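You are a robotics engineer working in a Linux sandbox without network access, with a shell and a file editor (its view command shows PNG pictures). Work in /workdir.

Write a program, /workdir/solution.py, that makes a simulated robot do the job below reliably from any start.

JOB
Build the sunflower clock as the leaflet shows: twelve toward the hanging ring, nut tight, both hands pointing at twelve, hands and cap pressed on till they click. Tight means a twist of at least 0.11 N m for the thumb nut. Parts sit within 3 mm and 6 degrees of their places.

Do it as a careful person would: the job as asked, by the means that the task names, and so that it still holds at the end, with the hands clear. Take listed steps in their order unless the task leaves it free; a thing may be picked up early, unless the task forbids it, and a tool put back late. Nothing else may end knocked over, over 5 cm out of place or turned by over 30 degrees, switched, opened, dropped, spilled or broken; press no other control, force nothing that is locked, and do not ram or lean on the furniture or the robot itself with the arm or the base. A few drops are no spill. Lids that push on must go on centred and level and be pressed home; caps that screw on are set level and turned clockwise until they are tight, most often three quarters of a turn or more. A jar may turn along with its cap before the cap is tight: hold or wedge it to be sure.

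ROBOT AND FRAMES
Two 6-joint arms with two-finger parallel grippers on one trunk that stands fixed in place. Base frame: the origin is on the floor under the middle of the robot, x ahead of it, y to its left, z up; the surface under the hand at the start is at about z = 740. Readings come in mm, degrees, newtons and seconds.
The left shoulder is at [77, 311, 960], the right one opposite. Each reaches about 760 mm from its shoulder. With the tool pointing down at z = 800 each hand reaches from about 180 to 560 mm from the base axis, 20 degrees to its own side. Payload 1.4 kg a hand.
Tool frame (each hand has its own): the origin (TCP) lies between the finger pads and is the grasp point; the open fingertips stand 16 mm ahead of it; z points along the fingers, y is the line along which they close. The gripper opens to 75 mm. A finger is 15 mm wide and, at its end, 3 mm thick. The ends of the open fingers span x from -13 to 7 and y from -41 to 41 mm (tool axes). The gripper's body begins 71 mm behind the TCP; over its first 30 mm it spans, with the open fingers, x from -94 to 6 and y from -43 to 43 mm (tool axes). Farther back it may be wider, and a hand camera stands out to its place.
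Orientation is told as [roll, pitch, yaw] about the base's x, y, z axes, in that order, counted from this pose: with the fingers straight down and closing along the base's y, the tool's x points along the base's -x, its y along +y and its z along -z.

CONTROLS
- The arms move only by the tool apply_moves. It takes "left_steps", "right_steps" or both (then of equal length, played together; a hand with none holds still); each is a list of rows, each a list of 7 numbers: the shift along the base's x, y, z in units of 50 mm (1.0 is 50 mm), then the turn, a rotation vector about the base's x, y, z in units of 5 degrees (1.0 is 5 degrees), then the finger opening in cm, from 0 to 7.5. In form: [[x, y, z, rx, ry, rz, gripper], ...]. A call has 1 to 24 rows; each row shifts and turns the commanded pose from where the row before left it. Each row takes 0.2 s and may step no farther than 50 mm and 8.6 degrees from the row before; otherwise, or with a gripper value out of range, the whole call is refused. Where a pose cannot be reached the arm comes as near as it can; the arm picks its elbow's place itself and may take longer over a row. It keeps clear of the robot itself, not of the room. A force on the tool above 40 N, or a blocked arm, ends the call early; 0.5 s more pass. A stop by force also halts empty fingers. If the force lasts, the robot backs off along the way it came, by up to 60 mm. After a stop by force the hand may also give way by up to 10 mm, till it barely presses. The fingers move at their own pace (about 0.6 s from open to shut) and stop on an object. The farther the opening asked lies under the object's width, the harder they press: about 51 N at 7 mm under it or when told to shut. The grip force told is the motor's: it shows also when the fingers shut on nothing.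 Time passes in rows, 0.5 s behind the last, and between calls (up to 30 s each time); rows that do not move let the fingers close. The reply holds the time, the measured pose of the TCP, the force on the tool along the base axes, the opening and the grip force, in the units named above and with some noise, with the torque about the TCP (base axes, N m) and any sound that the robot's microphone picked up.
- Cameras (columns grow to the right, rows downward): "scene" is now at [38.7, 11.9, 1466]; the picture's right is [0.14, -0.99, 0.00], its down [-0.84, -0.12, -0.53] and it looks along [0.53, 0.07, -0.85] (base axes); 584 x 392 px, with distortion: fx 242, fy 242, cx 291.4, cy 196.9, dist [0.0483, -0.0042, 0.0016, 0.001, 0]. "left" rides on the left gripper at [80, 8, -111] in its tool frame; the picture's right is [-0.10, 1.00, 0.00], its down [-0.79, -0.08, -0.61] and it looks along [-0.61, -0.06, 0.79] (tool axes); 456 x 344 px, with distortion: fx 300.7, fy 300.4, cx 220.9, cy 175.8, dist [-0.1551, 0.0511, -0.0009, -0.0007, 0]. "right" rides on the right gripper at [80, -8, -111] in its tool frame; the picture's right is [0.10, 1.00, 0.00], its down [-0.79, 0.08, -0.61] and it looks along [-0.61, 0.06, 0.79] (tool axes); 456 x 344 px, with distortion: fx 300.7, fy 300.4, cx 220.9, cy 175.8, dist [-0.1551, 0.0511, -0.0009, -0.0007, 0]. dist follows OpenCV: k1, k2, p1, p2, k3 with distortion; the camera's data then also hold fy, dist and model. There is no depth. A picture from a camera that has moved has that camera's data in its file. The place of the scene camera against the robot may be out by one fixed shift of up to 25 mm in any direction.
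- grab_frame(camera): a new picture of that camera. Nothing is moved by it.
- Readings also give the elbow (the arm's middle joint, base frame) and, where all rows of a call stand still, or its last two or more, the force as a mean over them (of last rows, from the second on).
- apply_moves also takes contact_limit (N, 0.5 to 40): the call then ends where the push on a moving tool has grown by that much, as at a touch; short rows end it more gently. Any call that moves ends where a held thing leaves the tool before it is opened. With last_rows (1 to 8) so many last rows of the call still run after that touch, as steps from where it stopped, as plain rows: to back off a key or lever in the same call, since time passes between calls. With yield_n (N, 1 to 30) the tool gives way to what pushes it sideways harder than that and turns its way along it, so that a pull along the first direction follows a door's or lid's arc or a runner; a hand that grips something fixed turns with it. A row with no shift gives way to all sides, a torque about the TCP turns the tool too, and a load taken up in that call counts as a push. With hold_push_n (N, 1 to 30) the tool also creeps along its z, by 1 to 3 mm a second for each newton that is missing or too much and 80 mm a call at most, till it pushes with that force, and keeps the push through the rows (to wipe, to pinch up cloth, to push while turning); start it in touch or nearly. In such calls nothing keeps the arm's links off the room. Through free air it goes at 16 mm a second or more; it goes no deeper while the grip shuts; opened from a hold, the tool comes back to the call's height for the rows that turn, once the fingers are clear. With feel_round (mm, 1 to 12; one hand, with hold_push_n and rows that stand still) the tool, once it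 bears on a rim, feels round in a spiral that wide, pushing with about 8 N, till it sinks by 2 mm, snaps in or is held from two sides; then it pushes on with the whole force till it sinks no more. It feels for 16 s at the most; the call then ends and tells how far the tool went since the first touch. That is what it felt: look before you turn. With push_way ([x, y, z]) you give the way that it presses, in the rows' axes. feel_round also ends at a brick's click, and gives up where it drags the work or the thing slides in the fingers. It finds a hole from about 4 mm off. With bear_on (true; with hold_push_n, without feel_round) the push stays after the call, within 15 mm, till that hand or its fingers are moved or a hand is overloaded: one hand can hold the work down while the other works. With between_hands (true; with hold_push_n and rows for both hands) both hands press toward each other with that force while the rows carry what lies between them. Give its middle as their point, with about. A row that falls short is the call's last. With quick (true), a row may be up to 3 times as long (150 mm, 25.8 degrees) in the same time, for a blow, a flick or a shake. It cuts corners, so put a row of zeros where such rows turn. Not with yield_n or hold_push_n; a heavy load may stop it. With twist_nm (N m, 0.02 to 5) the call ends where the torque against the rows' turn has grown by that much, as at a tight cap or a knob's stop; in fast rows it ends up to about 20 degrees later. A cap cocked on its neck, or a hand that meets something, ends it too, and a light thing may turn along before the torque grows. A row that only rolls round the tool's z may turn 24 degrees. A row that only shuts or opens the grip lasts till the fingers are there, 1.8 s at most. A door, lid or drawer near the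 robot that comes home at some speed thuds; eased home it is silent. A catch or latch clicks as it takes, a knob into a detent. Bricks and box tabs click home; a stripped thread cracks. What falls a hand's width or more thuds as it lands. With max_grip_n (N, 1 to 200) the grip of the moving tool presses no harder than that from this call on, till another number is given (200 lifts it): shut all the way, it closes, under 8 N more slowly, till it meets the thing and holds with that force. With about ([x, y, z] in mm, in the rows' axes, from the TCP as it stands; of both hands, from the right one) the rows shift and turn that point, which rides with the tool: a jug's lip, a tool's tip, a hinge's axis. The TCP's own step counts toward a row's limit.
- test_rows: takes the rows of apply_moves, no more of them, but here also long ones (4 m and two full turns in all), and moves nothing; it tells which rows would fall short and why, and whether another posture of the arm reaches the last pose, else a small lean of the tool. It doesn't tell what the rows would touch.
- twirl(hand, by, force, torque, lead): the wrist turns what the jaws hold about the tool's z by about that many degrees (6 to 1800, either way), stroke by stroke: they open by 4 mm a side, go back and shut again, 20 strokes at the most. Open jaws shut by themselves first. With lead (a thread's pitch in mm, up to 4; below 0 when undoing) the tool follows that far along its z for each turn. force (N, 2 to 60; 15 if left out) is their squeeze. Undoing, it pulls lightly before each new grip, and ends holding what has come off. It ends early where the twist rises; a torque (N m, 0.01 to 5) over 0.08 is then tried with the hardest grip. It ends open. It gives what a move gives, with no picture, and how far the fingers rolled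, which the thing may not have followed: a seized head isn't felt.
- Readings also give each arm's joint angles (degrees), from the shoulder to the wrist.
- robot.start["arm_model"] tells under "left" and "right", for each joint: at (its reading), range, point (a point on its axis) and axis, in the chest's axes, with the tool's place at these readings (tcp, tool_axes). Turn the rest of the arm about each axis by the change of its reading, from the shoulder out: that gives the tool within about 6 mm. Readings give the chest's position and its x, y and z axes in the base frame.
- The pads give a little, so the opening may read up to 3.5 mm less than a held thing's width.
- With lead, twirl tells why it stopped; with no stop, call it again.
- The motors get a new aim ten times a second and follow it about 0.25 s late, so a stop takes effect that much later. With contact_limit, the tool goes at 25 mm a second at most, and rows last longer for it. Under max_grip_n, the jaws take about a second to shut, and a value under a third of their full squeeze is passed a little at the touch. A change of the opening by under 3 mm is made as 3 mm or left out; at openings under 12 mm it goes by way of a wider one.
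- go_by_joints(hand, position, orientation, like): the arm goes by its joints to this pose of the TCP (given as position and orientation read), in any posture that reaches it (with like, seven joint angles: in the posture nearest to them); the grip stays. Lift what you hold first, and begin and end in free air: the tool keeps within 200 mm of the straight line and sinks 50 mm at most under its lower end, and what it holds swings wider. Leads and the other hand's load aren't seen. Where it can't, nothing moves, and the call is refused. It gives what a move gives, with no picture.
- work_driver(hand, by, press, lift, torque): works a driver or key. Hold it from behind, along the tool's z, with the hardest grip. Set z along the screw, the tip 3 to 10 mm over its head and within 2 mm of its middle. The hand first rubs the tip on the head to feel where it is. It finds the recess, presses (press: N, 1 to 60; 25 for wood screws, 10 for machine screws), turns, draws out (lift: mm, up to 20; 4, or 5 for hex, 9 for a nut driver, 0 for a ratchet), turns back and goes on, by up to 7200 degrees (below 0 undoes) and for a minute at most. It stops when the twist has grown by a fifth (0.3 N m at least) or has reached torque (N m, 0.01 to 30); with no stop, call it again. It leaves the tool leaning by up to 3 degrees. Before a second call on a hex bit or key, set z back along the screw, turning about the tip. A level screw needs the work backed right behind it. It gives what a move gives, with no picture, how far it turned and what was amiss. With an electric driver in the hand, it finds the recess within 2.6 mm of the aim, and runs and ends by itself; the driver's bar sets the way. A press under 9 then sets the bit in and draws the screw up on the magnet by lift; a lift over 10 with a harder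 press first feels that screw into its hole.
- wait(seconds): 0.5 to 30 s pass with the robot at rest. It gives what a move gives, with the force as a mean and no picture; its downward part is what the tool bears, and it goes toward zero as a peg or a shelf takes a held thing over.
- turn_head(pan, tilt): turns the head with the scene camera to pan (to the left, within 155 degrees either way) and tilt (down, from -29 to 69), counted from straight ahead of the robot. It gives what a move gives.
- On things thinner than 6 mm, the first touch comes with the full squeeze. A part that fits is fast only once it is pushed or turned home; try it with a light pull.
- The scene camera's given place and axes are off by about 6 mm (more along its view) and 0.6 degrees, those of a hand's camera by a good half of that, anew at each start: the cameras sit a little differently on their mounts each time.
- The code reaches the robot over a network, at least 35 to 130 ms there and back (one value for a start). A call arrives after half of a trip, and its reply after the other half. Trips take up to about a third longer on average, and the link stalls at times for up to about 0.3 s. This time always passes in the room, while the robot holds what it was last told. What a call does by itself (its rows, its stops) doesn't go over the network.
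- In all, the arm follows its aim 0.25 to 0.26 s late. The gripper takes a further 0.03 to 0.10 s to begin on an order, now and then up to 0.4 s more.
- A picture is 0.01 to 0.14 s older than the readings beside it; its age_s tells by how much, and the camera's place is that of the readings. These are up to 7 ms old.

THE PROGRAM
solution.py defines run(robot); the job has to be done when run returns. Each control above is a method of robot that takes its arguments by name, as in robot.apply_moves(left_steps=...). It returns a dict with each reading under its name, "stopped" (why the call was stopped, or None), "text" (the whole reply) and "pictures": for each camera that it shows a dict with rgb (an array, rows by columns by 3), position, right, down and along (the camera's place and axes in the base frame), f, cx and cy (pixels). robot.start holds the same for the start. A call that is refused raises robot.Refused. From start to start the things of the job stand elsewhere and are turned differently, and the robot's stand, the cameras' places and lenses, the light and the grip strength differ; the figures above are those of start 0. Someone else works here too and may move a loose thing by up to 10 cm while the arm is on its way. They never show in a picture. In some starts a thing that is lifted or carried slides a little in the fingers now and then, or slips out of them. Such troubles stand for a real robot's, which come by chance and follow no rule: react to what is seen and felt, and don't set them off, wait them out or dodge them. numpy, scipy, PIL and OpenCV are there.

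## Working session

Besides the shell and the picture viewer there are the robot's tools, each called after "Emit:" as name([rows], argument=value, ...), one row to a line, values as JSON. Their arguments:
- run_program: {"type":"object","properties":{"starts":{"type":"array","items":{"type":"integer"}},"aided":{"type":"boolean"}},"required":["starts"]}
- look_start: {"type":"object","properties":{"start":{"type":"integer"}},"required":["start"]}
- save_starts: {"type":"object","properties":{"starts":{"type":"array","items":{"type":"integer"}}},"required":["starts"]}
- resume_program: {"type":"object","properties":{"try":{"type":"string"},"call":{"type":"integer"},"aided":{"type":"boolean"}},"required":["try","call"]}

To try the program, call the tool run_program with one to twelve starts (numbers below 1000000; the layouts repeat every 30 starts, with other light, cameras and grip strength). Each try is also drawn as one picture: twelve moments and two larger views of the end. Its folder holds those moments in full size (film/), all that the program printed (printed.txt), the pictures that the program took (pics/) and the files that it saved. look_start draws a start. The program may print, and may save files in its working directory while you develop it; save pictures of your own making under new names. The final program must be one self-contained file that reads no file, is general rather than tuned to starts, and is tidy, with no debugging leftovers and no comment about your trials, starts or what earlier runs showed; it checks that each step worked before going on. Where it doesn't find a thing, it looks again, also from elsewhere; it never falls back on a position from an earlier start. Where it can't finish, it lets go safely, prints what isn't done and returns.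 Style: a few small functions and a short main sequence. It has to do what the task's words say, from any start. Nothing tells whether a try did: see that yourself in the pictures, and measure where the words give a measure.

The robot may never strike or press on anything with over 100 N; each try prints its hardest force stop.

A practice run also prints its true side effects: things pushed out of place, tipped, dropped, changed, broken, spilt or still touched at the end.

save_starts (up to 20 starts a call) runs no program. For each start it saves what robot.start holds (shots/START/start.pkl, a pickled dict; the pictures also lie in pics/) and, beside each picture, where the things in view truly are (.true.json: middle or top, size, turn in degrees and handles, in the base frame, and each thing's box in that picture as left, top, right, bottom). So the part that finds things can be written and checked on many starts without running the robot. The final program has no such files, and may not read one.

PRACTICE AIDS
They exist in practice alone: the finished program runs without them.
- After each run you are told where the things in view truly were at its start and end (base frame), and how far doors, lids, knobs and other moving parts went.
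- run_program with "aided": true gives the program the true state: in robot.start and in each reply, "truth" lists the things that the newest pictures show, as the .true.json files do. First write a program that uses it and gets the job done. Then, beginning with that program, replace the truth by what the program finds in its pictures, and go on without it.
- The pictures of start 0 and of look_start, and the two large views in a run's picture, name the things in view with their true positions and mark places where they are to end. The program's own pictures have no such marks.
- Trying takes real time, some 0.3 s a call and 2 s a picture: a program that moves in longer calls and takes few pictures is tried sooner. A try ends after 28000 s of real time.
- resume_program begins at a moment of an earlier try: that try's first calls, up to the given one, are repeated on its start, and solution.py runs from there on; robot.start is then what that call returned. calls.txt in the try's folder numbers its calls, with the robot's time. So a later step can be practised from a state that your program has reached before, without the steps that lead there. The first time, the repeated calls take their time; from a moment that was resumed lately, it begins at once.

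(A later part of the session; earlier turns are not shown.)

```bash
cd /workdir && ls -la . src dev runs && wc -l src/*.py dev/*.py
```

```text
.:
total 44
drwxr-xr-x  8 agent agent 4096 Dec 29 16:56 .
drwxr-xr-x 22 root  root  4096 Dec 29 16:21 ..
drwxr-xr-x  2 agent agent 4096 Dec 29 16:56 dev
drwxr-xr-x  2 agent agent 4096 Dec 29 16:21 pics
drwxr-xr-x  6 agent agent 4096 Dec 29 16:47 runs
drwxr-xr-x 32 agent agent 4096 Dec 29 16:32 shots
-rw-r--r--  1 agent agent 4664 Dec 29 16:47 solution.py
drwxr-xr-x  2 agent agent 4096 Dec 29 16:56 src
drwxr-xr-x  3 agent agent 4096 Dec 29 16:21 start0

dev:
total 108
drwxr-xr-x 2 agent agent  4096 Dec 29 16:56 .
drwxr-xr-x 8 agent agent  4096 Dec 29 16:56 ..
-rw-r--r-- 1 agent agent   848 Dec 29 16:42 an1.py
-rw-r--r-- 1 agent agent   404 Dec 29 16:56 build.py
-rw-r--r-- 1 agent agent  1784 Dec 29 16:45 cal1.py
-rw-r--r-- 1 agent agent  3553 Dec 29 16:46 cal2.py
-rw-r--r-- 1 agent agent  1209 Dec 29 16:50 cal3.py
-rw-r--r-- 1 agent agent  2679 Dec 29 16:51 cal4.py
-rw-r--r-- 1 agent agent  1410 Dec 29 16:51 cal5.py
-rw-r--r-- 1 agent agent  2520 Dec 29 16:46 clockcal.pkl
-rw-r--r-- 1 agent agent   642 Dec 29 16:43 crop.py
-rw-r--r-- 1 agent agent   922 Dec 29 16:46 facecal.pkl
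-rw-r--r-- 1 agent agent  8410 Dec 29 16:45 fit0.py
-rw-r--r-- 1 agent agent  1625 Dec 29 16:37 kin.py
-rw-r--r-- 1 agent agent   723 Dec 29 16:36 kin0.py
-rw-r--r-- 1 agent agent 18257 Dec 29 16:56 lib.py
-rw-r--r-- 1 agent agent   669 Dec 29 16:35 mont.py
-rw-r--r-- 1 agent agent  2301 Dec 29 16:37 t1.py
-rw-r--r-- 1 agent agent  3039 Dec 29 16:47 t2.py
-rw-r--r-- 1 agent agent  1450 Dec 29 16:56 ts.py
-rw-r--r-- 1 agent agent   322 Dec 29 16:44 util.py

runs:
total 24
drwxr-xr-x 6 agent agent 4096 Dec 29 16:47 .
drwxr-xr-x 8 agent agent 4096 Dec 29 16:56 ..
drwxr-xr-x 3 agent agent 4096 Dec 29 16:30 002_start1
drwxr-xr-x 4 agent agent 4096 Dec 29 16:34 004_start9
drwxr-xr-x 4 agent agent 4096 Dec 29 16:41 005_start9
drwxr-xr-x 4 agent agent 4096 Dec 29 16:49 006_start9

src:
total 32
drwxr-xr-x 2 agent agent 4096 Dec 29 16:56 .
drwxr-xr-x 8 agent agent 4096 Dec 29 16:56 ..
-rw-r--r-- 1 agent agent 3670 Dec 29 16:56 a_geometry.py
-rw-r--r-- 1 agent agent 4625 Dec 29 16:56 b_shapes.py
-rw-r--r-- 1 agent agent 9962 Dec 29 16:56 c_vision.py
  115 src/a_geometry.py
   87 src/b_shapes.py
  190 src/c_vision.py
   17 dev/an1.py
    9 dev/build.py
   23 dev/cal1.py
   41 dev/cal2.py
   20 dev/cal3.py
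   38 dev/cal4.py
   24 dev/cal5.py
   11 dev/crop.py
  129 dev/fit0.py
   33 dev/kin.py
   14 dev/kin0.py
  392 dev/lib.py
   16 dev/mont.py
   44 dev/t1.py
   56 dev/t2.py
   23 dev/ts.py
    6 dev/util.py
 1288 total
```

```bash
cd /workdir && cat src/a_geometry.py src/b_shapes.py
```

```text
"""Builds the sunflower clock: petals, face, thumb nut, hour hand, minute hand, cap.

Lengths are in mm and angles in degrees; a pose is a 4 x 4 matrix in the base frame.
"""
import itertools

import cv2
import numpy as np
from numpy.linalg import inv, norm
from scipy.ndimage import gaussian_filter1d
from scipy.spatial import ConvexHull
from scipy.spatial.transform import Rotation

TABLE, BOARD = 740.0, 749.0
SIDES = {"left": 1, "right": -1}


class Missed(Exception):
    """A step did not work out as it should."""


# ---------------------------------------------------------------- poses and joints

def frame(place=(0, 0, 0), yaw=0.0, pitch=0.0, roll=0.0):
    cy, cp, cr = np.cos(np.radians([yaw, pitch, roll]))
    sy, sp, sr = np.sin(np.radians([yaw, pitch, roll]))
    return np.array([[cy * cp, cy * sp * sr - sy * cr, cy * sp * cr + sy * sr, place[0]],
                     [sy * cp, sy * sp * sr + cy * cr, sy * sp * cr - cy * sr, place[1]],
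                     [-sp, cp * sr, cp * cr, place[2]], [0, 0, 0, 1]])


FLIP = frame(pitch=180)
TIP = np.array([2.0, 0, 16])  # middle of the fingertips in the tool frame


def carry(pose, points):
    return np.asarray(points) @ pose[:3, :3].T + pose[:3, 3]


def raised(pose, height):
    return frame((0, 0, height)) @ pose


def unit(vectors):
    return vectors / norm(vectors, axis=-1, keepdims=True)


def wrap(angle, period=360):
    return (angle + period / 2) % period - period / 2


def bearing(vector):
    return np.degrees(np.arctan2(vector[1], vector[0]))


def heading(pose):
    return bearing(pose[:2, 0])


def tilt(pose):
    return np.degrees(np.arccos(np.clip(pose[2, 2], -1, 1)))


def apart(a, b):
    return norm(a[:2, 3] - b[:2, 3])


def nudge(pose, change):
    """The pose shifted and turned (rotation vector) along its own axes."""
    step = frame(change[:3])
    step[:3, :3] = Rotation.from_rotvec(change[3:], degrees=True).as_matrix()
    return pose @ step


def gap(a, b):
    """The change that nudges pose a into pose b."""
    step = inv(a) @ b
    return np.r_[step[:3, 3], Rotation.from_matrix(step[:3, :3]).as_rotvec(degrees=True)]


def between(a, b, share):
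    return nudge(a, share * gap(a, b))


def shoulder(side):
    return np.array([60.0, 300 * SIDES[side], 960])


def tool_pose(side, q):
    """Joints: swing, shoulder, elbow, wrist pitch, wrist roll, spin."""
    return (frame(shoulder(side), q[0]) @ frame((20, 0, 0), pitch=q[1]) @ frame((0, 0, 264), pitch=q[2] - 90)
            @ frame((245, 0, 60), pitch=q[3] - 90) @ frame((0, 0, -74), roll=q[4]) @ frame(yaw=q[5])
            @ frame((-44, 0, -166.3)) @ FLIP)


def joints_for(side, pose):
    """The joints that give a tool pose; the elbow is straight where it is too far."""
    wrist = carry(pose, (-44, 0, -166.3)) - shoulder(side)
    swing = bearing(wrist)
    turn = frame(yaw=-swing) @ pose @ FLIP
    pitch = np.arctan2(turn[0, 2], turn[2, 2])
    roll, spin = -np.arcsin(turn[1, 2]), np.arctan2(turn[1, 0], turn[1, 1])
    out, up = norm(wrist[:2]) - 20 + 74 * np.sin(pitch), wrist[2] + 74 * np.cos(pitch)
    fore = np.hypot(245, 60)
    bend = np.arccos(np.clip((out ** 2 + up ** 2 - 264 ** 2 - fore ** 2) / (2 * 264 * fore), -1, 1))
    lift = np.arctan2(out, up) - np.arctan2(fore * np.sin(bend), 264 + fore * np.cos(bend))
    elbow = bend + np.arctan2(60, 245)
    return np.r_[swing, np.degrees([lift, elbow, pitch - lift - elbow + np.pi, roll, spin])]


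def joint_margin(side, pose):
    """How many degrees the joint nearest to its limit has left."""
    q = joints_for(side, pose)
    return min(q[1] + 20, q[2] - 20, 168 - q[2], 88 - abs(q[3]), 85 - abs(q[4]), 118 - abs(q[5]))


# ---------------------------------------------------------------- shapes of the parts

class Shape:
    """A body made of convex solids, each given as (colour, corner points)."""

    def __init__(self, solids, spacing=2.0):
        self.solids = solids
        self.colours = np.array([colour for colour, _ in solids])
        hulls = [ConvexHull(points) for _, points in solids]
        planes = [np.unique(hull.equations.round(5), axis=0) for hull in hulls]
        self.first = np.cumsum([0] + [len(p) for p in planes[:-1]])
        self.planes = np.vstack(planes).astype(np.float32)
        self.marks = np.array([[*mark, k] for k, hull in enumerate(hulls) for mark in edge_marks(hull, spacing)])

    def cast(self, pose, eye, rays):
        """Distance and colour of the first solid that each ray meets."""
        local, normals = inv(pose), self.planes[:, :3]
        slope = (rays @ local[:3, :3].T).astype(np.float32) @ normals.T
        slope[slope == 0] = 1e-9
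        reach = -(normals @ carry(local, eye) + self.planes[:, 3]).astype(np.float32) / slope
        enter = np.maximum.reduceat(np.where(slope < 0, reach, 0), self.first, axis=1)
        leave = np.minimum.reduceat(np.where(slope > 0, reach, np.inf), self.first, axis=1)
        enter[enter >= leave] = np.inf
        return enter.min(1), self.colours[enter.argmin(1)]


def edge_marks(hull, spacing):
    """Points along a solid's edges, each with the edge's direction and its two faces' normals."""
    for i, neighbours in enumerate(hull.neighbors):
        for j in neighbours[neighbours > i]:
            one, other = hull.equations[[i, j], :3]
            if one @ other < 0.9999:
                a, b = hull.points[np.intersect1d(hull.simplices[i], hull.simplices[j])]
                count = max(1, round(norm(b - a) / spacing))
                for share in (np.arange(count) + 0.5) / count:
                    yield [*(a + share * (b - a)), *unit(b - a), *one, *other]


def slab(half_outline, low, high, yaw=0.0):
    """A prism whose outline is mirrored in its x axis."""
    corners = [(x, y * s, z) for x, y in half_outline for s in (1, -1) for z in (low, high)]
    return carry(frame(yaw=yaw), np.unique(corners, axis=0))


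def lathe(*profile, sides=24):
    angles = np.arange(sides) * 2 * np.pi / sides
    return np.array([(r * np.cos(a), r * np.sin(a), z) for r, z in profile for a in angles])


def clock_hand(colour, blade, bore):
    return Shape([(colour, lathe((9, 0), (9, 8.5), (8.5, 9))), (colour, slab(blade, 0, 3)),
                  ("hole", lathe((bore, 8.9), (bore, 9.05), sides=12))], 1.5)


def gripper(opening):
    levels = [(16, -2, 0, 3.0), (-10.5, -27, 0.4, 7.5), (-55, -69, 22, 26)]
    solids = []
    for s in (1, -1):
        rings = [[(x, s * (opening / 2 + y), z) for x, y in ((far, inner), (6, inner), (6, outer), (far, inner + 1))]
                 for z, far, inner, outer in levels]
        solids += [("dark", np.array(rings[0] + rings[1])), ("dark", np.array(rings[1] + rings[2]))]
    return Shape(solids)


GRIPPER_BODY = Shape([("body", slab([(10, opening), (-94, opening)], -110, low))
                      for opening, low in ((70, -46),)], 50)

# The clock's origin is the middle of the star's top, with x toward the hanging ring.
STAR = BOARD + 24
CLOCK = Shape(
    [("foot", lathe((87, -24), (87, -5.5), sides=32)), ("orange", lathe((98.1, -5.5), (98.1, 0), sides=48)),
     ("green", np.vstack([slab([(33.15, 11.15)], 0, 7.35, 22.5 + 45 * k) for k in range(8)])),
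     ("boss", slab([(7.8, 7.8), (-7.8, 7.8)], 7.35, 23)), ("metal", lathe((4.3, 23), (4.3, 38.7), sides=12)),
     ("metal", lathe((3, 38.7), (3, 50), sides=12)), ("metal", lathe((2, 50), (2, 66), sides=12))]
    + [("orange", slab([(125, 0), (113, 12.4), (102, 20.2), (90, 26.5)], -5.5, 0, 45 * k)) for k in range(8)]
    + [("green", slab([(34.9, 2.4), (59.15, 16.07)], 0, 7.35, 45 * k)) for k in range(8)], 2.5)
PETAL = Shape([("yellow", slab([(-50, 9.85), (-21.6, 6.7)], 0, 10)),
               ("yellow", slab([(-21.6, 11.4), (-8.9, 19.5), (7.9, 22.4), (25.7, 18.4), (40.1, 9), (50, 0)], 0, 10))])
FACE = Shape([("brown", lathe((66, 0), (66, 5), sides=64)), ("brown", lathe((18, 5), (18, 18))),
              ("hole", slab([(8.4, 8.4), (-8.4, 8.4)], 17.9, 18.05))])
NUT = Shape([("brass", lathe((13.3, 0), (14, 0.7), (14, 8.3), (13.3, 9), sides=32)),
             ("hole", lathe((5, 8.9), (5, 9.05), sides=16))])
HOUR = clock_hand("green", [(6, 2.9), (24.3, 6), (40, 0)], 3.2)
MINUTE = clock_hand("white", [(6, 3), (38, 4), (60, 0)], 2.2)
CAP = Shape([("red", lathe((7.3, 0), (7.5, 7), (7.5, 9.2), (4, 12)))], 1.5)
```

```bash
cd /workdir && cat src/c_vision.py; cat dev/build.py dev/ts.py dev/util.py
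```

```text
# ---------------------------------------------------------------- seeing

def ramp(value, zero, one):
    return np.clip((value - zero) / (one - zero), 0, 1)


TINTS = {  # how much a hue, saturation and brightness look like each colour, from 0 to 1
    "yellow": lambda h, s, v: ramp(h, 36, 56) * ramp(h, 88, 70) * ramp(s, 0.15, 0.55),
    "green": lambda h, s, v: ramp(h, 50, 90) * ramp(h, 180, 150) * ramp(s, 0.1, 0.28),
    "orange": lambda h, s, v: ramp(h, 70, 48) * ramp(h, 10, 22) * ramp(s, 0.15, 0.85),
    "brass": lambda h, s, v: ramp(h, 70, 52) * ramp(h, 22, 40) * ramp(s, 0.25, 0.8),
    "brown": lambda h, s, v: ramp(h, 44, 28) * ramp(h, -25, -5) * ramp(s, 0.08, 0.3) * ramp(v, 0.8, 0.45),
    "red": lambda h, s, v: ramp(abs(h), 22, 8) * ramp(s, 0.25, 0.6),
    "white": lambda h, s, v: ramp(v, 0.3, 1.0) * ramp(s, 0.45, 0.2),
    "grey": lambda h, s, v: ramp(s, 0.32, 0.2) * ramp(v, 0.15, 0.22) * ramp(v, 0.8, 0.68),
    "dark": lambda h, s, v: ramp(v, 0.6, 0.15) * ramp(s, 0.8, 0.3),
    "hole": lambda h, s, v: 1 - v ** 0.4,
}


def tint(rgb, colour):
    h, s, v = np.moveaxis(cv2.cvtColor(np.float32(rgb), cv2.COLOR_RGB2HSV), -1, 0)
    return TINTS[colour](wrap(h - 90) + 90, s, v)


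def white_balance(picture):
    rgb = picture["rgb"] / 255
    grey = rgb[(tint(rgb, "grey") > 0.5) & (rgb.max(2) > 0.3)]
    return np.median(grey[:, 1:2] / grey, axis=0) if len(grey) > 500 else np.ones(3)


def camera_pose(picture):
    pose = frame(picture["position"])
    pose[:3, :3] = Rotation.from_matrix(np.c_[picture["right"], picture["down"], picture["along"]]).as_matrix()
    return pose


class View:
    """A picture, the pose it was taken from, and the (shape, pose) pairs known to stand in it."""

    def __init__(self, picture, gains, pose, things=()):
        rgb = np.float32(picture["rgb"]) / 255
        self.rgb = np.float32(np.clip(rgb * (gains + (1 - gains) * ramp(rgb, 0.9, 1)), 0, 1))
        self.focal = np.array([picture["f"], picture.get("fy", picture["f"])])
        self.centre = np.array([picture["cx"], picture["cy"]])
        self.distortion = picture.get("dist", np.zeros(5))
        self.pose, self.things = pose, list(things)

    @property
    def eye(self):
        return self.pose[:3, 3]

    def project(self, points):
        local = carry(inv(self.pose), points)
        x, y = np.moveaxis(np.clip(local[..., :2] / np.maximum(local[..., 2:], 1e-3), -3, 3), -1, 0)
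        k1, k2, p1, p2, k3 = self.distortion
        rr = np.minimum(x * x + y * y, 3)
        scale = 1 + rr * (k1 + rr * (k2 + rr * k3))
        return np.stack([x * scale + 2 * p1 * x * y + p2 * (rr + 2 * x * x),
                         y * scale + 2 * p2 * x * y + p1 * (rr + 2 * y * y)], -1) * self.focal + self.centre

    def sample(self, pixels):
        return cv2.remap(self.rgb, np.float32(pixels), None, cv2.INTER_CUBIC,
                         borderMode=cv2.BORDER_REPLICATE).clip(0, 1)

    def covers(self, pixels):
        return np.all((pixels > 4) & (pixels < np.array(self.rgb.shape[1::-1]) - 5), axis=-1)

    def cast(self, points, extra=()):
        """Along the rays through the points: how far behind each the first thing lies, and its colour."""
        rays = points - self.eye
        depth, colour = np.full(len(rays), np.inf), np.full(len(rays), "", "U8")
        for shape, pose in [*self.things, *extra]:
            distance, hit = shape.cast(pose, self.eye, unit(rays))
            colour, depth = np.where(distance < depth, hit, colour), np.minimum(distance, depth)
        return depth - norm(rays, axis=1), colour

    def look_up(self, points, extra=()):
        """The colours at a 2-D array of points, and which of them can be seen."""
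        pixels = self.project(points)
        free = self.cast(points.reshape(-1, 3), extra)[0].reshape(points.shape[:2]) > -8
        return self.sample(pixels), self.covers(pixels) & free


def outline(view, shape, pose):
    """The marks on a shape's visible outline, with their colours and outward normals in the picture."""
    points = carry(pose, shape.marks[:, :3])
    way, one, other = (shape.marks[:, i:i + 3] @ pose[:3, :3].T for i in (3, 6, 9))
    rays = points - view.eye
    index = np.flatnonzero(((one * rays).sum(1) * (other * rays).sum(1) < 0) & view.covers(view.project(points)))
    points, rays, way = points[index], rays[index], way[index]
    out = unit(np.cross(rays, way))
    out *= (np.sign((out * (one + other)[index]).sum(1)) * (rays @ view.pose[:3, 2]) / view.focal[0])[:, None]
    colours = shape.colours[shape.marks[index, 12].astype(int)]
    keep = np.isin(colours, [*TINTS, "metal"])
    for offset, allowance in ((-2.5, 12), (-1, 5), (1, 12), (3, 12)):
        behind, seen = view.cast(points + offset * out, [(shape, pose)])
        keep &= ((seen == colours) == (offset < 0)) & (behind > -allowance)
    pixels = view.project(points)
    normals = unit(view.project(points + 0.1 * way) - pixels)[:, ::-1] * [1, -1]
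    normals *= np.sign((normals * (view.project(points + out) - pixels)).sum(1))[:, None]
    return shape.marks[index[keep], :3], colours[keep], pixels[keep], normals[keep]


def find_edges(view, colours, pixels, normals, reach):
    """Along each normal: the offset in pixels at which the colour ends, and how sure that is."""
    steps = np.arange(-reach - 3, reach + 3.01, 0.5)
    lines = pixels[:, None] + steps[:, None] * normals[:, None]
    strips = sum(view.sample(lines + k * normals[:, None, ::-1] * [1, -1]) for k in (-1, 0, 1)) / 3
    drop = np.full(strips.shape[:2], 0.12)
    for colour in set(colours) - {"metal"}:
        own = tint(strips[colours == colour], colour)
        drop[colours == colour] = -6.3 * gaussian_filter1d(own, 2.5, axis=1, order=1)
    slope = norm(gaussian_filter1d(strips, 1.2, axis=1, order=1), axis=2)
    peak = (slope >= np.roll(slope, 1, 1)) & (slope > np.roll(slope, -1, 1)) & (abs(steps) <= reach)
    best = (peak * drop * np.sqrt(slope) * np.exp(-0.5 * (steps / reach) ** 2)).argmax(1).clip(1, len(steps) - 2)
    row = np.arange(len(best))
    before, at, after = (slope[row, best + k] for k in (-1, 0, 1))
    fine = np.clip((before - after) / np.minimum(before - 2 * at + after, -1e-9), -1, 1) / 4
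    return steps[best] + fine, ramp(drop[row, best], 0.02, 0.16) * ramp(at, 0.003, 0.012) * peak[row, best]


def edge_terms(view, shape, pose, reach):
    """Per outline mark: how it moves with the pose, how far off it is, and its weight."""
    marks, colours, pixels, normals = outline(view, shape, pose)
    if len(marks) == 0:
        return np.zeros((0, 8))
    rates = [((view.project(carry(nudge(pose, e * 0.01), marks)) - pixels) * normals).sum(1) * 100 for e in np.eye(6)]
    return np.column_stack([*rates, *find_edges(view, colours, pixels, normals, reach)])


def fit(views, shape, guess, slack, reaches=(12, 8, 5, 3, 2, 2), start=None):
    """The pose near a guess that lays the shape's outline on the pictures' edges, and the share that agrees."""
    pose, pull = guess if start is None else start, np.diag(1 / np.square(slack))
    for reach in reaches:
        terms = np.vstack([edge_terms(view, shape, pose, reach) for view in views])
        if len(terms) < 12:
            return pose, 0.0
        rates, offsets, sure = terms[:, :6], terms[:, 6], terms[:, 7]
        change, back = np.zeros(6), gap(pose, guess)
        for scale in np.geomspace(reach, reach / 5, 6):
            weights = sure / (1 + ((offsets - rates @ change) / scale) ** 2) ** 2
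            change = np.linalg.solve(rates.T @ (rates * weights[:, None]) + pull,
                                     rates.T @ (weights * offsets) + pull @ back)
        pose = nudge(pose, change)
    return pose, float(np.mean((sure > 0.2) & (abs(offsets - rates @ change) < 1)))


def plan_view(view, low, high, height, step):
    """The picture laid flat at a height: the points, their colours, and which of them are seen."""
    x, y = np.meshgrid(np.arange(low[0], high[0], step), np.arange(low[1], high[1], step))
    points = np.stack([x, y, np.full(x.shape, height)], -1)
    return (points, *view.look_up(points))


def stencil(shape, colour, yaw, slant, step):
    """What a shape covers of a plan view, seen at a slant, and a band round that."""
    solids = [carry(frame(yaw=yaw), points) for own, points in shape.solids if own == colour]
    flat = [(points[:, :2] + points[:, 2:] * slant) / step for points in solids]
    band = max(2, round(6 / step))
    half = int(max(abs(points).max() for points in flat)) + band + 2
    inner = np.zeros((2 * half + 1, 2 * half + 1), np.uint8)
    for points in flat:
        cv2.fillConvexPoly(inner, cv2.convexHull(np.int32((points + half) * 16)), 1, shift=4)
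    grown = cv2.dilate(inner, cv2.getStructuringElement(cv2.MORPH_ELLIPSE, (2 * band + 1, 2 * band + 1)))
    return np.float32(inner), np.float32(grown - inner)


def search(view, shape, colour, low, high, height, yaws, step, count):
    """The best places and turns, as (score, pose), at which a patch of the colour has the shape."""
    points, rgb, seen = plan_view(view, low, high, height, step)
    seen = np.float32(seen)
    own = np.float32(tint(rgb, colour)) * seen
    ray = points.mean((0, 1)) - view.eye
    scores = []
    for yaw in yaws:
        means = []
        for mask in stencil(shape, colour, yaw, ray[:2] / max(-ray[2], 20), step):
            total, area = (cv2.filter2D(image, -1, mask, borderType=cv2.BORDER_CONSTANT) for image in (own, seen))
            means.append((total / np.maximum(area, 0.5), area / mask.sum()))
        scores.append((means[0][0] - means[1][0]) * ramp(means[0][1], 0.2, 0.8) * ramp(means[1][1], 0.1, 0.5))
    best, turn = np.max(scores, 0), np.argmax(scores, 0)
    found = []
    for _ in range(count):
        at = np.unravel_index(best.argmax(), best.shape)
        found.append((float(best[at]), frame(points[at], yaws[turn[at]])))
        best[norm(points - points[at], axis=2) < 40] = -1
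    return found

import sys,glob
mode=sys.argv[1]
src=''.join(open(f).read() for f in sorted(glob.glob('/workdir/src/*.py')))
if mode=='lib': open('/workdir/dev/lib.py','w').write(src); sys.exit()
open('/workdir/dev/lib.py','w').write(src)
if mode!='final':
    src+='\n'+open('/workdir/dev/shim.py').read()
    if mode!='dev': src+='\n'+open(f'/workdir/dev/{mode}.py').read()
open('/workdir/solution.py','w').write(src)
import sys;sys.path.insert(0,'/workdir/dev')
from util import *
from lib import *
import time
def truth(s):
    th={}
    for c in ['scene','left','right']:
        for t in json.load(open(f'/workdir/shots/{s}/pics/000_{c}.true.json'))['things']: th[(t['name'],tuple(t['centre']))]=t
    return list(th.values())
if __name__=='__main__':
  for s in range(30):
    t0=time.time();d=pickle.load(open(f'shots/{s}/start.pkl','rb'));p=d['pictures']['scene'];v=View(p,white_balance(p),camera_pose(p));T=truth(s);o=[]
    lo,hi=(170,-480),(790,680)
    for name,sh,col,yaws,n,z in(('clock back',CLOCK,'orange',range(0,45,5),2,STAR),('wooden petal',PETAL,'yellow',range(0,360,10),10,BOARD),('seed face',FACE,'brown',[0],2,BOARD),('thumb nut',NUT,'brass',[0],3,BOARD),('end cap',CAP,'red',[0],3,BOARD),('hour hand',HOUR,'green',range(0,360,15),2,BOARD),('minute hand',MINUTE,'white',range(0,360,15),2,BOARD)):
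        if name=='wooden petal': v.things=[(CLOCK,C)]
        f=search(v,sh,col,lo,hi,z,list(yaws),2.5,n)
        if name=='clock back': C=f[0][1]
        tt=[t for t in T if t['name']==name]; txt=''
        for sc,W in f:
            m=[t for t in tt if norm(W[:2,3]-t['centre'][:2])<45]
            txt+=f" {sc*100:.0f}"+('' if m else '!')+('R' if m and name=='wooden petal' and abs(wrap(heading(W)-m[0]['yaw']))>25 else '')
        o.append(name.split()[-1 if 'hand' not in name else 0][:4]+txt)
    print(s,' |'.join(o),round(time.time()-t0,1))
import sys,json,pickle,cv2,numpy as np
sys.path.insert(0,'/workdir/dev')
np.set_printoptions(precision=2,suppress=True,linewidth=170)
def loadpic(path):
    d=json.load(open(path[:-4]+'.json')); d={k:(np.array(v) if isinstance(v,list) else v) for k,v in d.items()}
    d['rgb']=cv2.imread(path)[:,:,::-1].copy(); return d
```

View /workdir/start0/pics/000_scene.png

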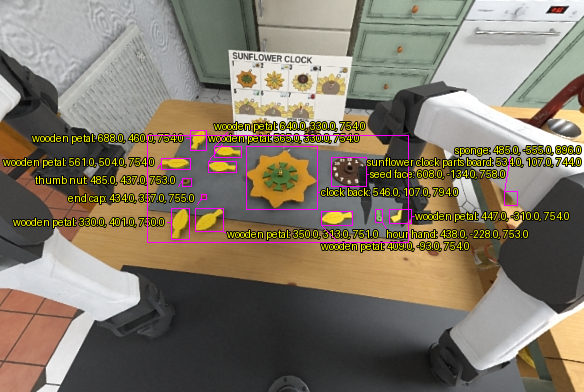

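```bash
cd /workdir && ls runs/005_start9 runs/005_start9/pics | head -100; cat dev/t2.py dev/kin.py; cat dev/mont.py dev/crop.py; cat dev/cal3.py dev/cal4.py
```

```text
runs/005_start9:
calls.txt
film
film.png
log.pkl
pics
printed.txt
solution.py

runs/005_start9/pics:
000_left.json
000_left.png
000_right.json
000_right.png
000_scene.json
000_scene.png
177_left.json
177_left.png
180_left.json
180_left.png
184_left.json
184_left.png
187_left.json
187_left.png
192_left.json
192_left.png
195_left.json
195_left.png
199_left.json
199_left.png
204_left.json
204_left.png
207_left.json
207_left.png
212_left.json
212_left.png
216_left.json
216_left.png
219_left.json
219_left.png
222_left.json
222_left.png
226_left.json
226_left.png
231_left.json
231_left.png
235_left.json
235_left.png
240_left.json
240_left.png
243_right.json
243_right.png
246_right.json
246_right.png
250_right.json
250_right.png
253_right.json
253_right.png
256_right.json
256_right.png
260_right.json
260_right.png
263_right.json
263_right.png
266_right.json
266_right.png
import pickle
LOG=[]
def run(robot):
    st=robot.start
    cmd={h:reading(st,h) for h in SIDE}
    def go(h,T,g=7.5,tag='',speed=30,rest=2,**kw):
        q0,q1=ik(h,cmd[h]),ik(h,T)
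        assert q1 is not None and q1[2]>25 and q1[3]<88, q1
        P=cmd[h]; d=np.linalg.norm(T[:3,3]-P[:3,3])
        dr=Rot.from_matrix(T[:3,:3]@P[:3,:3].T).as_rotvec(degrees=True); n=int(max(d/speed,np.linalg.norm(dr)/7))+1
        rows=[list((T[:3,3]-P[:3,3])/n/50)+list(dr/n/5)+[g]]*n+[[0]*6+[g]]*rest
        while rows:
            r=robot.apply_moves(**{h+'_steps':rows[:24]},**kw); rows=rows[24:]
        cmd[h]=T; LOG.append((tag,h,T,r))
        return r
    def say(tag,h,r):
        print(tag,r['t'],r[h+'_position'],r[h+'_orientation'],r[h+'_wrist_force'],r[h+'_ft_torque'],r[h+'_width'],r['stopped'],[l for l in r['text'].split('\n') if not l.startswith(('left_','right_','chest','head','t:')) and 'joints allow' not in l]); return r
    def snap(c,tag):
        r=robot.grab_frame(camera=c); LOG.append(('snap',tag,None,r)); return r
    # finger side view
    go('left',tool([380,60,900],0,0),g=0)
    go('right',tool([380,-20,880],90,-35)); snap('right','side')
    go('right',tool([380,0,860],90,-45)); snap('right','side')
    go('right',tool([380,-250,900],0,0))
    h='left'
    # dither settling
    def dither(T,amp,n):
        q=ik(h,T);P=T;rows=[]
        for k in range(n+1):
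            Q=fk(h,q+amp*(1-k/n)*(-1)**k); rows.append(list((Q[:3,3]-P[:3,3])/50)+list(Rot.from_matrix(Q[:3,:3]@P[:3,:3].T).as_rotvec(degrees=True)/5)+[0]);P=Q
        r=robot.apply_moves(left_steps=rows);LOG.append(('dith',h,T,r))
    rng=np.random.default_rng(0)
    for k in range(8):
        T=tool([430,60,900]+rng.normal(0,15,3),-35+rng.normal(0,10),-10)
        go(h,T,g=0,tag='rnd'); LOG.append(('wait',h,T,robot.wait(seconds=1)))
        dither(T,np.array([.6,2,-1.6,-1.2,.9,.9])*(1 if k<4 else 1.5),12)
    # slow descent and stiffness on the board
    go(h,tool([440,210,880],0,-10),g=0)
    go(h,tool([410,220,800],0,-10),g=0)
    for z in (790,780,770,765,760,755,750,745,735,720,700,680,660,700,740,760,780,800):
        say(f'z{z}',h,go(h,tool([410,220,z],0,-10),g=0,tag='press',rest=1,speed=10))
        if z in(755,660): snap(h,'press')
    say('contact',h,robot.apply_moves(left_steps=[[0,0,-.1,0,0,0,0]]*16,contact_limit=3))
    say('wait',h,robot.wait(seconds=1))
    for f in (5,15,30):
        say(f'hold{f}',h,robot.apply_moves(left_steps=[[0,0,0,0,0,0,0]]*12,hold_push_n=f,push_way=[0,0,-1]))
        say('wait',h,robot.wait(seconds=1))
    say('up50',h,robot.apply_moves(left_steps=[[0,0,.2,0,0,0,0]]*5))
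    r=say('up50',h,robot.apply_moves(left_steps=[[0,0,.2,0,0,0,0]]*5))
    cmd[h]=reading(r,h)
    # move the clock by its boss
    say('a',h,go(h,tool([430,200,890],0,-15),g=4))
    say('a',h,go(h,tool([555,105,880],0,-20),g=4))
    say('a',h,go(h,tool([555,105,830],0,-20),g=4,speed=10));snap(h,'boss')
    r=say('a',h,go(h,tool([555,105,805],0,-20),g=4,speed=10));snap(h,'boss')
    pickle.dump(LOG,open('log.pkl','wb'))
import numpy as np
from scipy.spatial.transform import Rotation as Rot
DOWN=np.diag([-1.,1,-1])
SIDE={'left':1,'right':-1}
def rot(axes,*a): return Rot.from_euler(axes,a if len(a)>1 else a[0],degrees=True).as_matrix()
def pose(R=np.eye(3),p=(0,0,0)):
    T=np.eye(4);T[:3,:3]=R;T[:3,3]=p;return T
def tool(p,yaw=0,pitch=0,roll=0): return pose(rot('xyz',roll,pitch,yaw)@DOWN,p)
def reading(r,h):
    o=r[h+'_orientation']; return tool(r[h+'_position'],o[2],o[1],o[0])
FORE=np.hypot(245,60); BEND=np.degrees(np.arctan2(245,60))
def ik(h,T):
    """azimuth, shoulder, elbow, wrist pitch, wrist roll, spin"""
    w=T[:3,3]-44*T[:3,0]-166.3*T[:3,2]-[60,300*SIDE[h],960]
    az=np.degrees(np.arctan2(w[1],w[0]))
    th,ph,ps=Rot.from_matrix(rot('z',-az)@T[:3,:3]@DOWN).as_euler('YXZ',degrees=True)
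    r=np.hypot(w[0],w[1])-20+74*np.sin(np.radians(th)); z=w[2]+74*np.cos(np.radians(th))
    c=(r*r+z*z-264**2-FORE**2)/(2*264*FORE)
    if abs(c)>1: return None
    b=np.arccos(c)
    sh=np.degrees(np.arctan2(r,z)-np.arctan2(FORE*np.sin(b),264+FORE*np.cos(b)))
    el=np.degrees(b)-BEND+90
    return np.array([az,sh,el,th-sh-el+180,ph,ps])
def fk(h,q,frames=False):
    T=pose(p=(60,300*SIDE[h],960)); F=[]
    for ax,a,off in (('z',q[0],(20,0,0)),('y',q[1],(0,0,264)),('y',q[2]-90,(245,0,60)),('y',q[3]-90,(0,0,-74)),('x',q[4],(0,0,0)),('z',q[5],(-44,0,-166.3))):
        F.append((T[:3,3].copy(),T[:3,'xyz'.index(ax)].copy()))
        T=T@pose(rot(ax,a))@pose(p=off)
    T=T@pose(DOWN)
    return (T,F) if frames else T
def jac(h,q):
    T,F=fk(h,q,True)
    return np.array([np.r_[np.cross(a,T[:3,3]-p)/1000,a] for p,a in F]).T
import sys,cv2,numpy as np
# mont.py out cols scale [r] files...
out,cols,sc=sys.argv[1],int(sys.argv[2]),float(sys.argv[3]); fs=sys.argv[4:]
rot=fs[0]=='r'
if rot: fs=fs[1:]
ims=[]
for f in fs:
    im=cv2.imread(f)
    if rot: im=im[::-1,::-1]
    im=cv2.resize(im,None,fx=sc,fy=sc,interpolation=cv2.INTER_CUBIC if sc>=1 else cv2.INTER_AREA)
    cv2.putText(im,f.split('/')[-1][:-4],(4,14),0,0.5,(255,0,255),1); ims.append(im)
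H=max(i.shape[0] for i in ims);W=max(i.shape[1] for i in ims)
rows=(len(ims)+cols-1)//cols
M=np.zeros((rows*H,cols*W,3),np.uint8)
for k,i in enumerate(ims): M[k//cols*H:k//cols*H+i.shape[0],k%cols*W:k%cols*W+i.shape[1]]=i
cv2.imwrite(out,M)
import sys,cv2,numpy as np
# crop.py out cols size  file:cx:cy:half ...   (coordinates in the 180-rotated picture)
out,cols,S=sys.argv[1],int(sys.argv[2]),int(sys.argv[3]); ims=[]
for a in sys.argv[4:]:
    f,x,y,h=a.split(':');x,y,h=int(x),int(y),int(h)
    im=cv2.imread(f)
    if 'scene' not in f: im=im[::-1,::-1]
    im=cv2.copyMakeBorder(im,h,h,h,h,0)[y:y+2*h,x:x+2*h]
    im=cv2.resize(im,(S,S),interpolation=cv2.INTER_CUBIC);cv2.putText(im,f.split('/')[-1][:-4],(4,14),0,0.5,(255,0,255),1);ims.append(im)
while len(ims)%cols: ims.append(ims[0]*0)
cv2.imwrite(out,np.vstack([np.hstack(ims[i:i+cols]) for i in range(0,len(ims),cols)]))
import sys;sys.path.insert(0,'/workdir/dev')
from util import *
from fit0 import *
from scipy.optimize import least_squares
A='runs/004_start9/pics/';B='runs/005_start9/pics/'
par,Xs=pickle.load(open('dev/clockcal.pkl','rb'))
L=pickle.load(open('runs/005_start9/log.pkl','rb'))
sn=[l for l in L if l[0]=='snap']
M=[inv(reading(l[2],'left'))@View(l[3]['pictures']['left']).T for l in sn[:7]]
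print(np.array([gap(M[0],m) for m in M]).std(0)); M=M[0]; print(M)
fs=[A+'013',A+'016',A+'018',A+'020',A+'023']+[B+x for x in('177','180','184','187','192','195','199')]
Q=[ik('left',View(loadpic(f+'_left.png')).T@inv(M)) for f in fs]
def res(x,w=1):
    r=[]
    for q,X in zip(Q,Xs):
        T,F=fk('left',q,True); reach2=np.hypot(*(F[3][0]-F[1][0])[:2]);reach3=np.hypot(*(F[3][0]-F[2][0])[:2])
        b=x[:6]+np.array([0,x[12]*reach2/500,x[13]*reach3/250,0,0,0]); X=X.copy();X[:3,3]*=1+x[14]/100
        r.append(gap(pose(p=(555+x[15],105+x[16],773)),fk('left',q+b)@nudge(M,x[6:12])@X)/[1,1,1,.3,.3,.3])
    return np.r_[np.ravel(r),x/np.r_[[2]*6,2,2,2,.25,.25,.25,1,1,1,.5,.5]] if w else np.array(r)*[1,1,1,.3,.3,.3]
s=least_squares(res,np.zeros(17));print(s.x);print(np.hstack([res(s.x,0),np.array(Q).round()]))
import sys;sys.path.insert(0,'/workdir/dev')
from util import *
from fit0 import *
def fingers(p,w):
    S=[]
    for s in(1,-1):
        lv=[(16,-2,6,p['g0'],p['t0']),(p['z1'],-2-(16-p['z1'])*.95,p['x1'],p['g1'],p['t1']),(-55,-2-71*.95,p['x2'],p['g2'],p['t2'])]
        ring=[[(x,s*(w/2+y),z) for x,y in((xa,g),(xb,g),(xb,t),(xa,g+1))] for z,xa,xb,g,t in lv]
        S+=[('dark',np.array(ring[0]+ring[1])),('dark',np.array(ring[1]+ring[2]))]
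    return S
BODY=Shape([('dark',prism(mirrored([(10,75),(-94,75)]),-110,-46))],50)
par=dict(g0=0,t0=2.7,z1=-9,t1=7,x1=6,g1=.3,g2=2,t2=25,x2=6)
obs=[]
for s in range(30):
    d=pickle.load(open(f'shots/{s}/start.pkl','rb'))
    for h in SIDE:
        v=View(d['pictures'][h]); obs.append([v,inv(v.T)@reading(d,h),75,h]); 
M9={h:obs[18+i][1] for i,h in enumerate(SIDE)}
for f,w in(('005_start9/pics/231_left',45),('005_start9/pics/235_left',18),('006_start9/pics/084_left',40),('006_start9/pics/086_left',40),('004_start9/pics/049_right',20),('004_start9/pics/004_left',75),('004_start9/pics/009_left',75),('005_start9/pics/246_right',75)):
    h=f.split('_')[-1]; obs.append([View(loadpic('runs/'+f+'.png')),M9[h],w,h])
X0=[o[1].copy() for o in obs]
free=list(par)
for it in range(9):
    H=np.diag([1/(.1 if k=='sl' else 3)**2 for k in free]);g=np.zeros(len(free));q=[];shs={w:Shape(fingers(par,w)) for w in{o[2] for o in obs}}
    for o,x0 in zip(obs,X0):
        v,sh=o[0],shs[o[2]]
        D=[(np.vstack([p for _,p in fingers({**par,k:par[k]+.01},o[2])])-sh.points)*100 for k in free]
        o[1],good,(idx,uv,n,w,res)=fit(v,sh,o[1],[(BODY,o[1])],reaches=(20,12,8,5) if it==0 else (6,4) if it<3 else (3,2),slack=(5,5,5,.3,.3,.3),prior=x0);X=o[1];q.append(good)
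        P=sh.marks[idx,:3];u0=v.project(move(X,P)); r=((uv-u0)*n).sum(1); ia,ib,f=sh.ref[idx].T;ia,ib=ia.astype(int),ib.astype(int)
        J=np.stack([((v.project(move(nudge(X,e*.01),P))-u0)*n).sum(1)*100 for e in np.eye(6)],1)
        G=np.stack([((v.project(move(X,P+.01*(d[ia]*(1-f[:,None])+d[ib]*f[:,None])))-u0)*n).sum(1)*100 for d in D],1)
        k=np.sqrt(w/(1+(r/(3 if it<4 else .7))**2))[:,None]*(1 if o[2]==75 else 3); J,G,r=J*k,G*k,r*k[:,0]
        G2=G-J@np.linalg.solve(J.T@J+np.diag([.04,.04,.04,10,10,10]),J.T@G); H+=G2.T@G2; g+=G2.T@r
    for k,x in zip(free,np.linalg.solve(H,g)): par[k]+=x
print({k:round(float(x),2) for k,x in par.items()});print(np.round(q,2))
G=np.array([gap(x0,o[1]) for o,x0 in zip(obs,X0)])
print('mean',G[:60:2].mean(0),G[1:60:2].mean(0),'sd',G[:60].std(0));print(G[[18,19]]);print(G[60:])
cv2.imwrite('/tmp/a.png',np.hstack([draw(obs[i][0],shs[obs[i][2]],obs[i][1],[(BODY,obs[i][1])],s=2)[::-1,::-1][:480] for i in(61,67)]))
```

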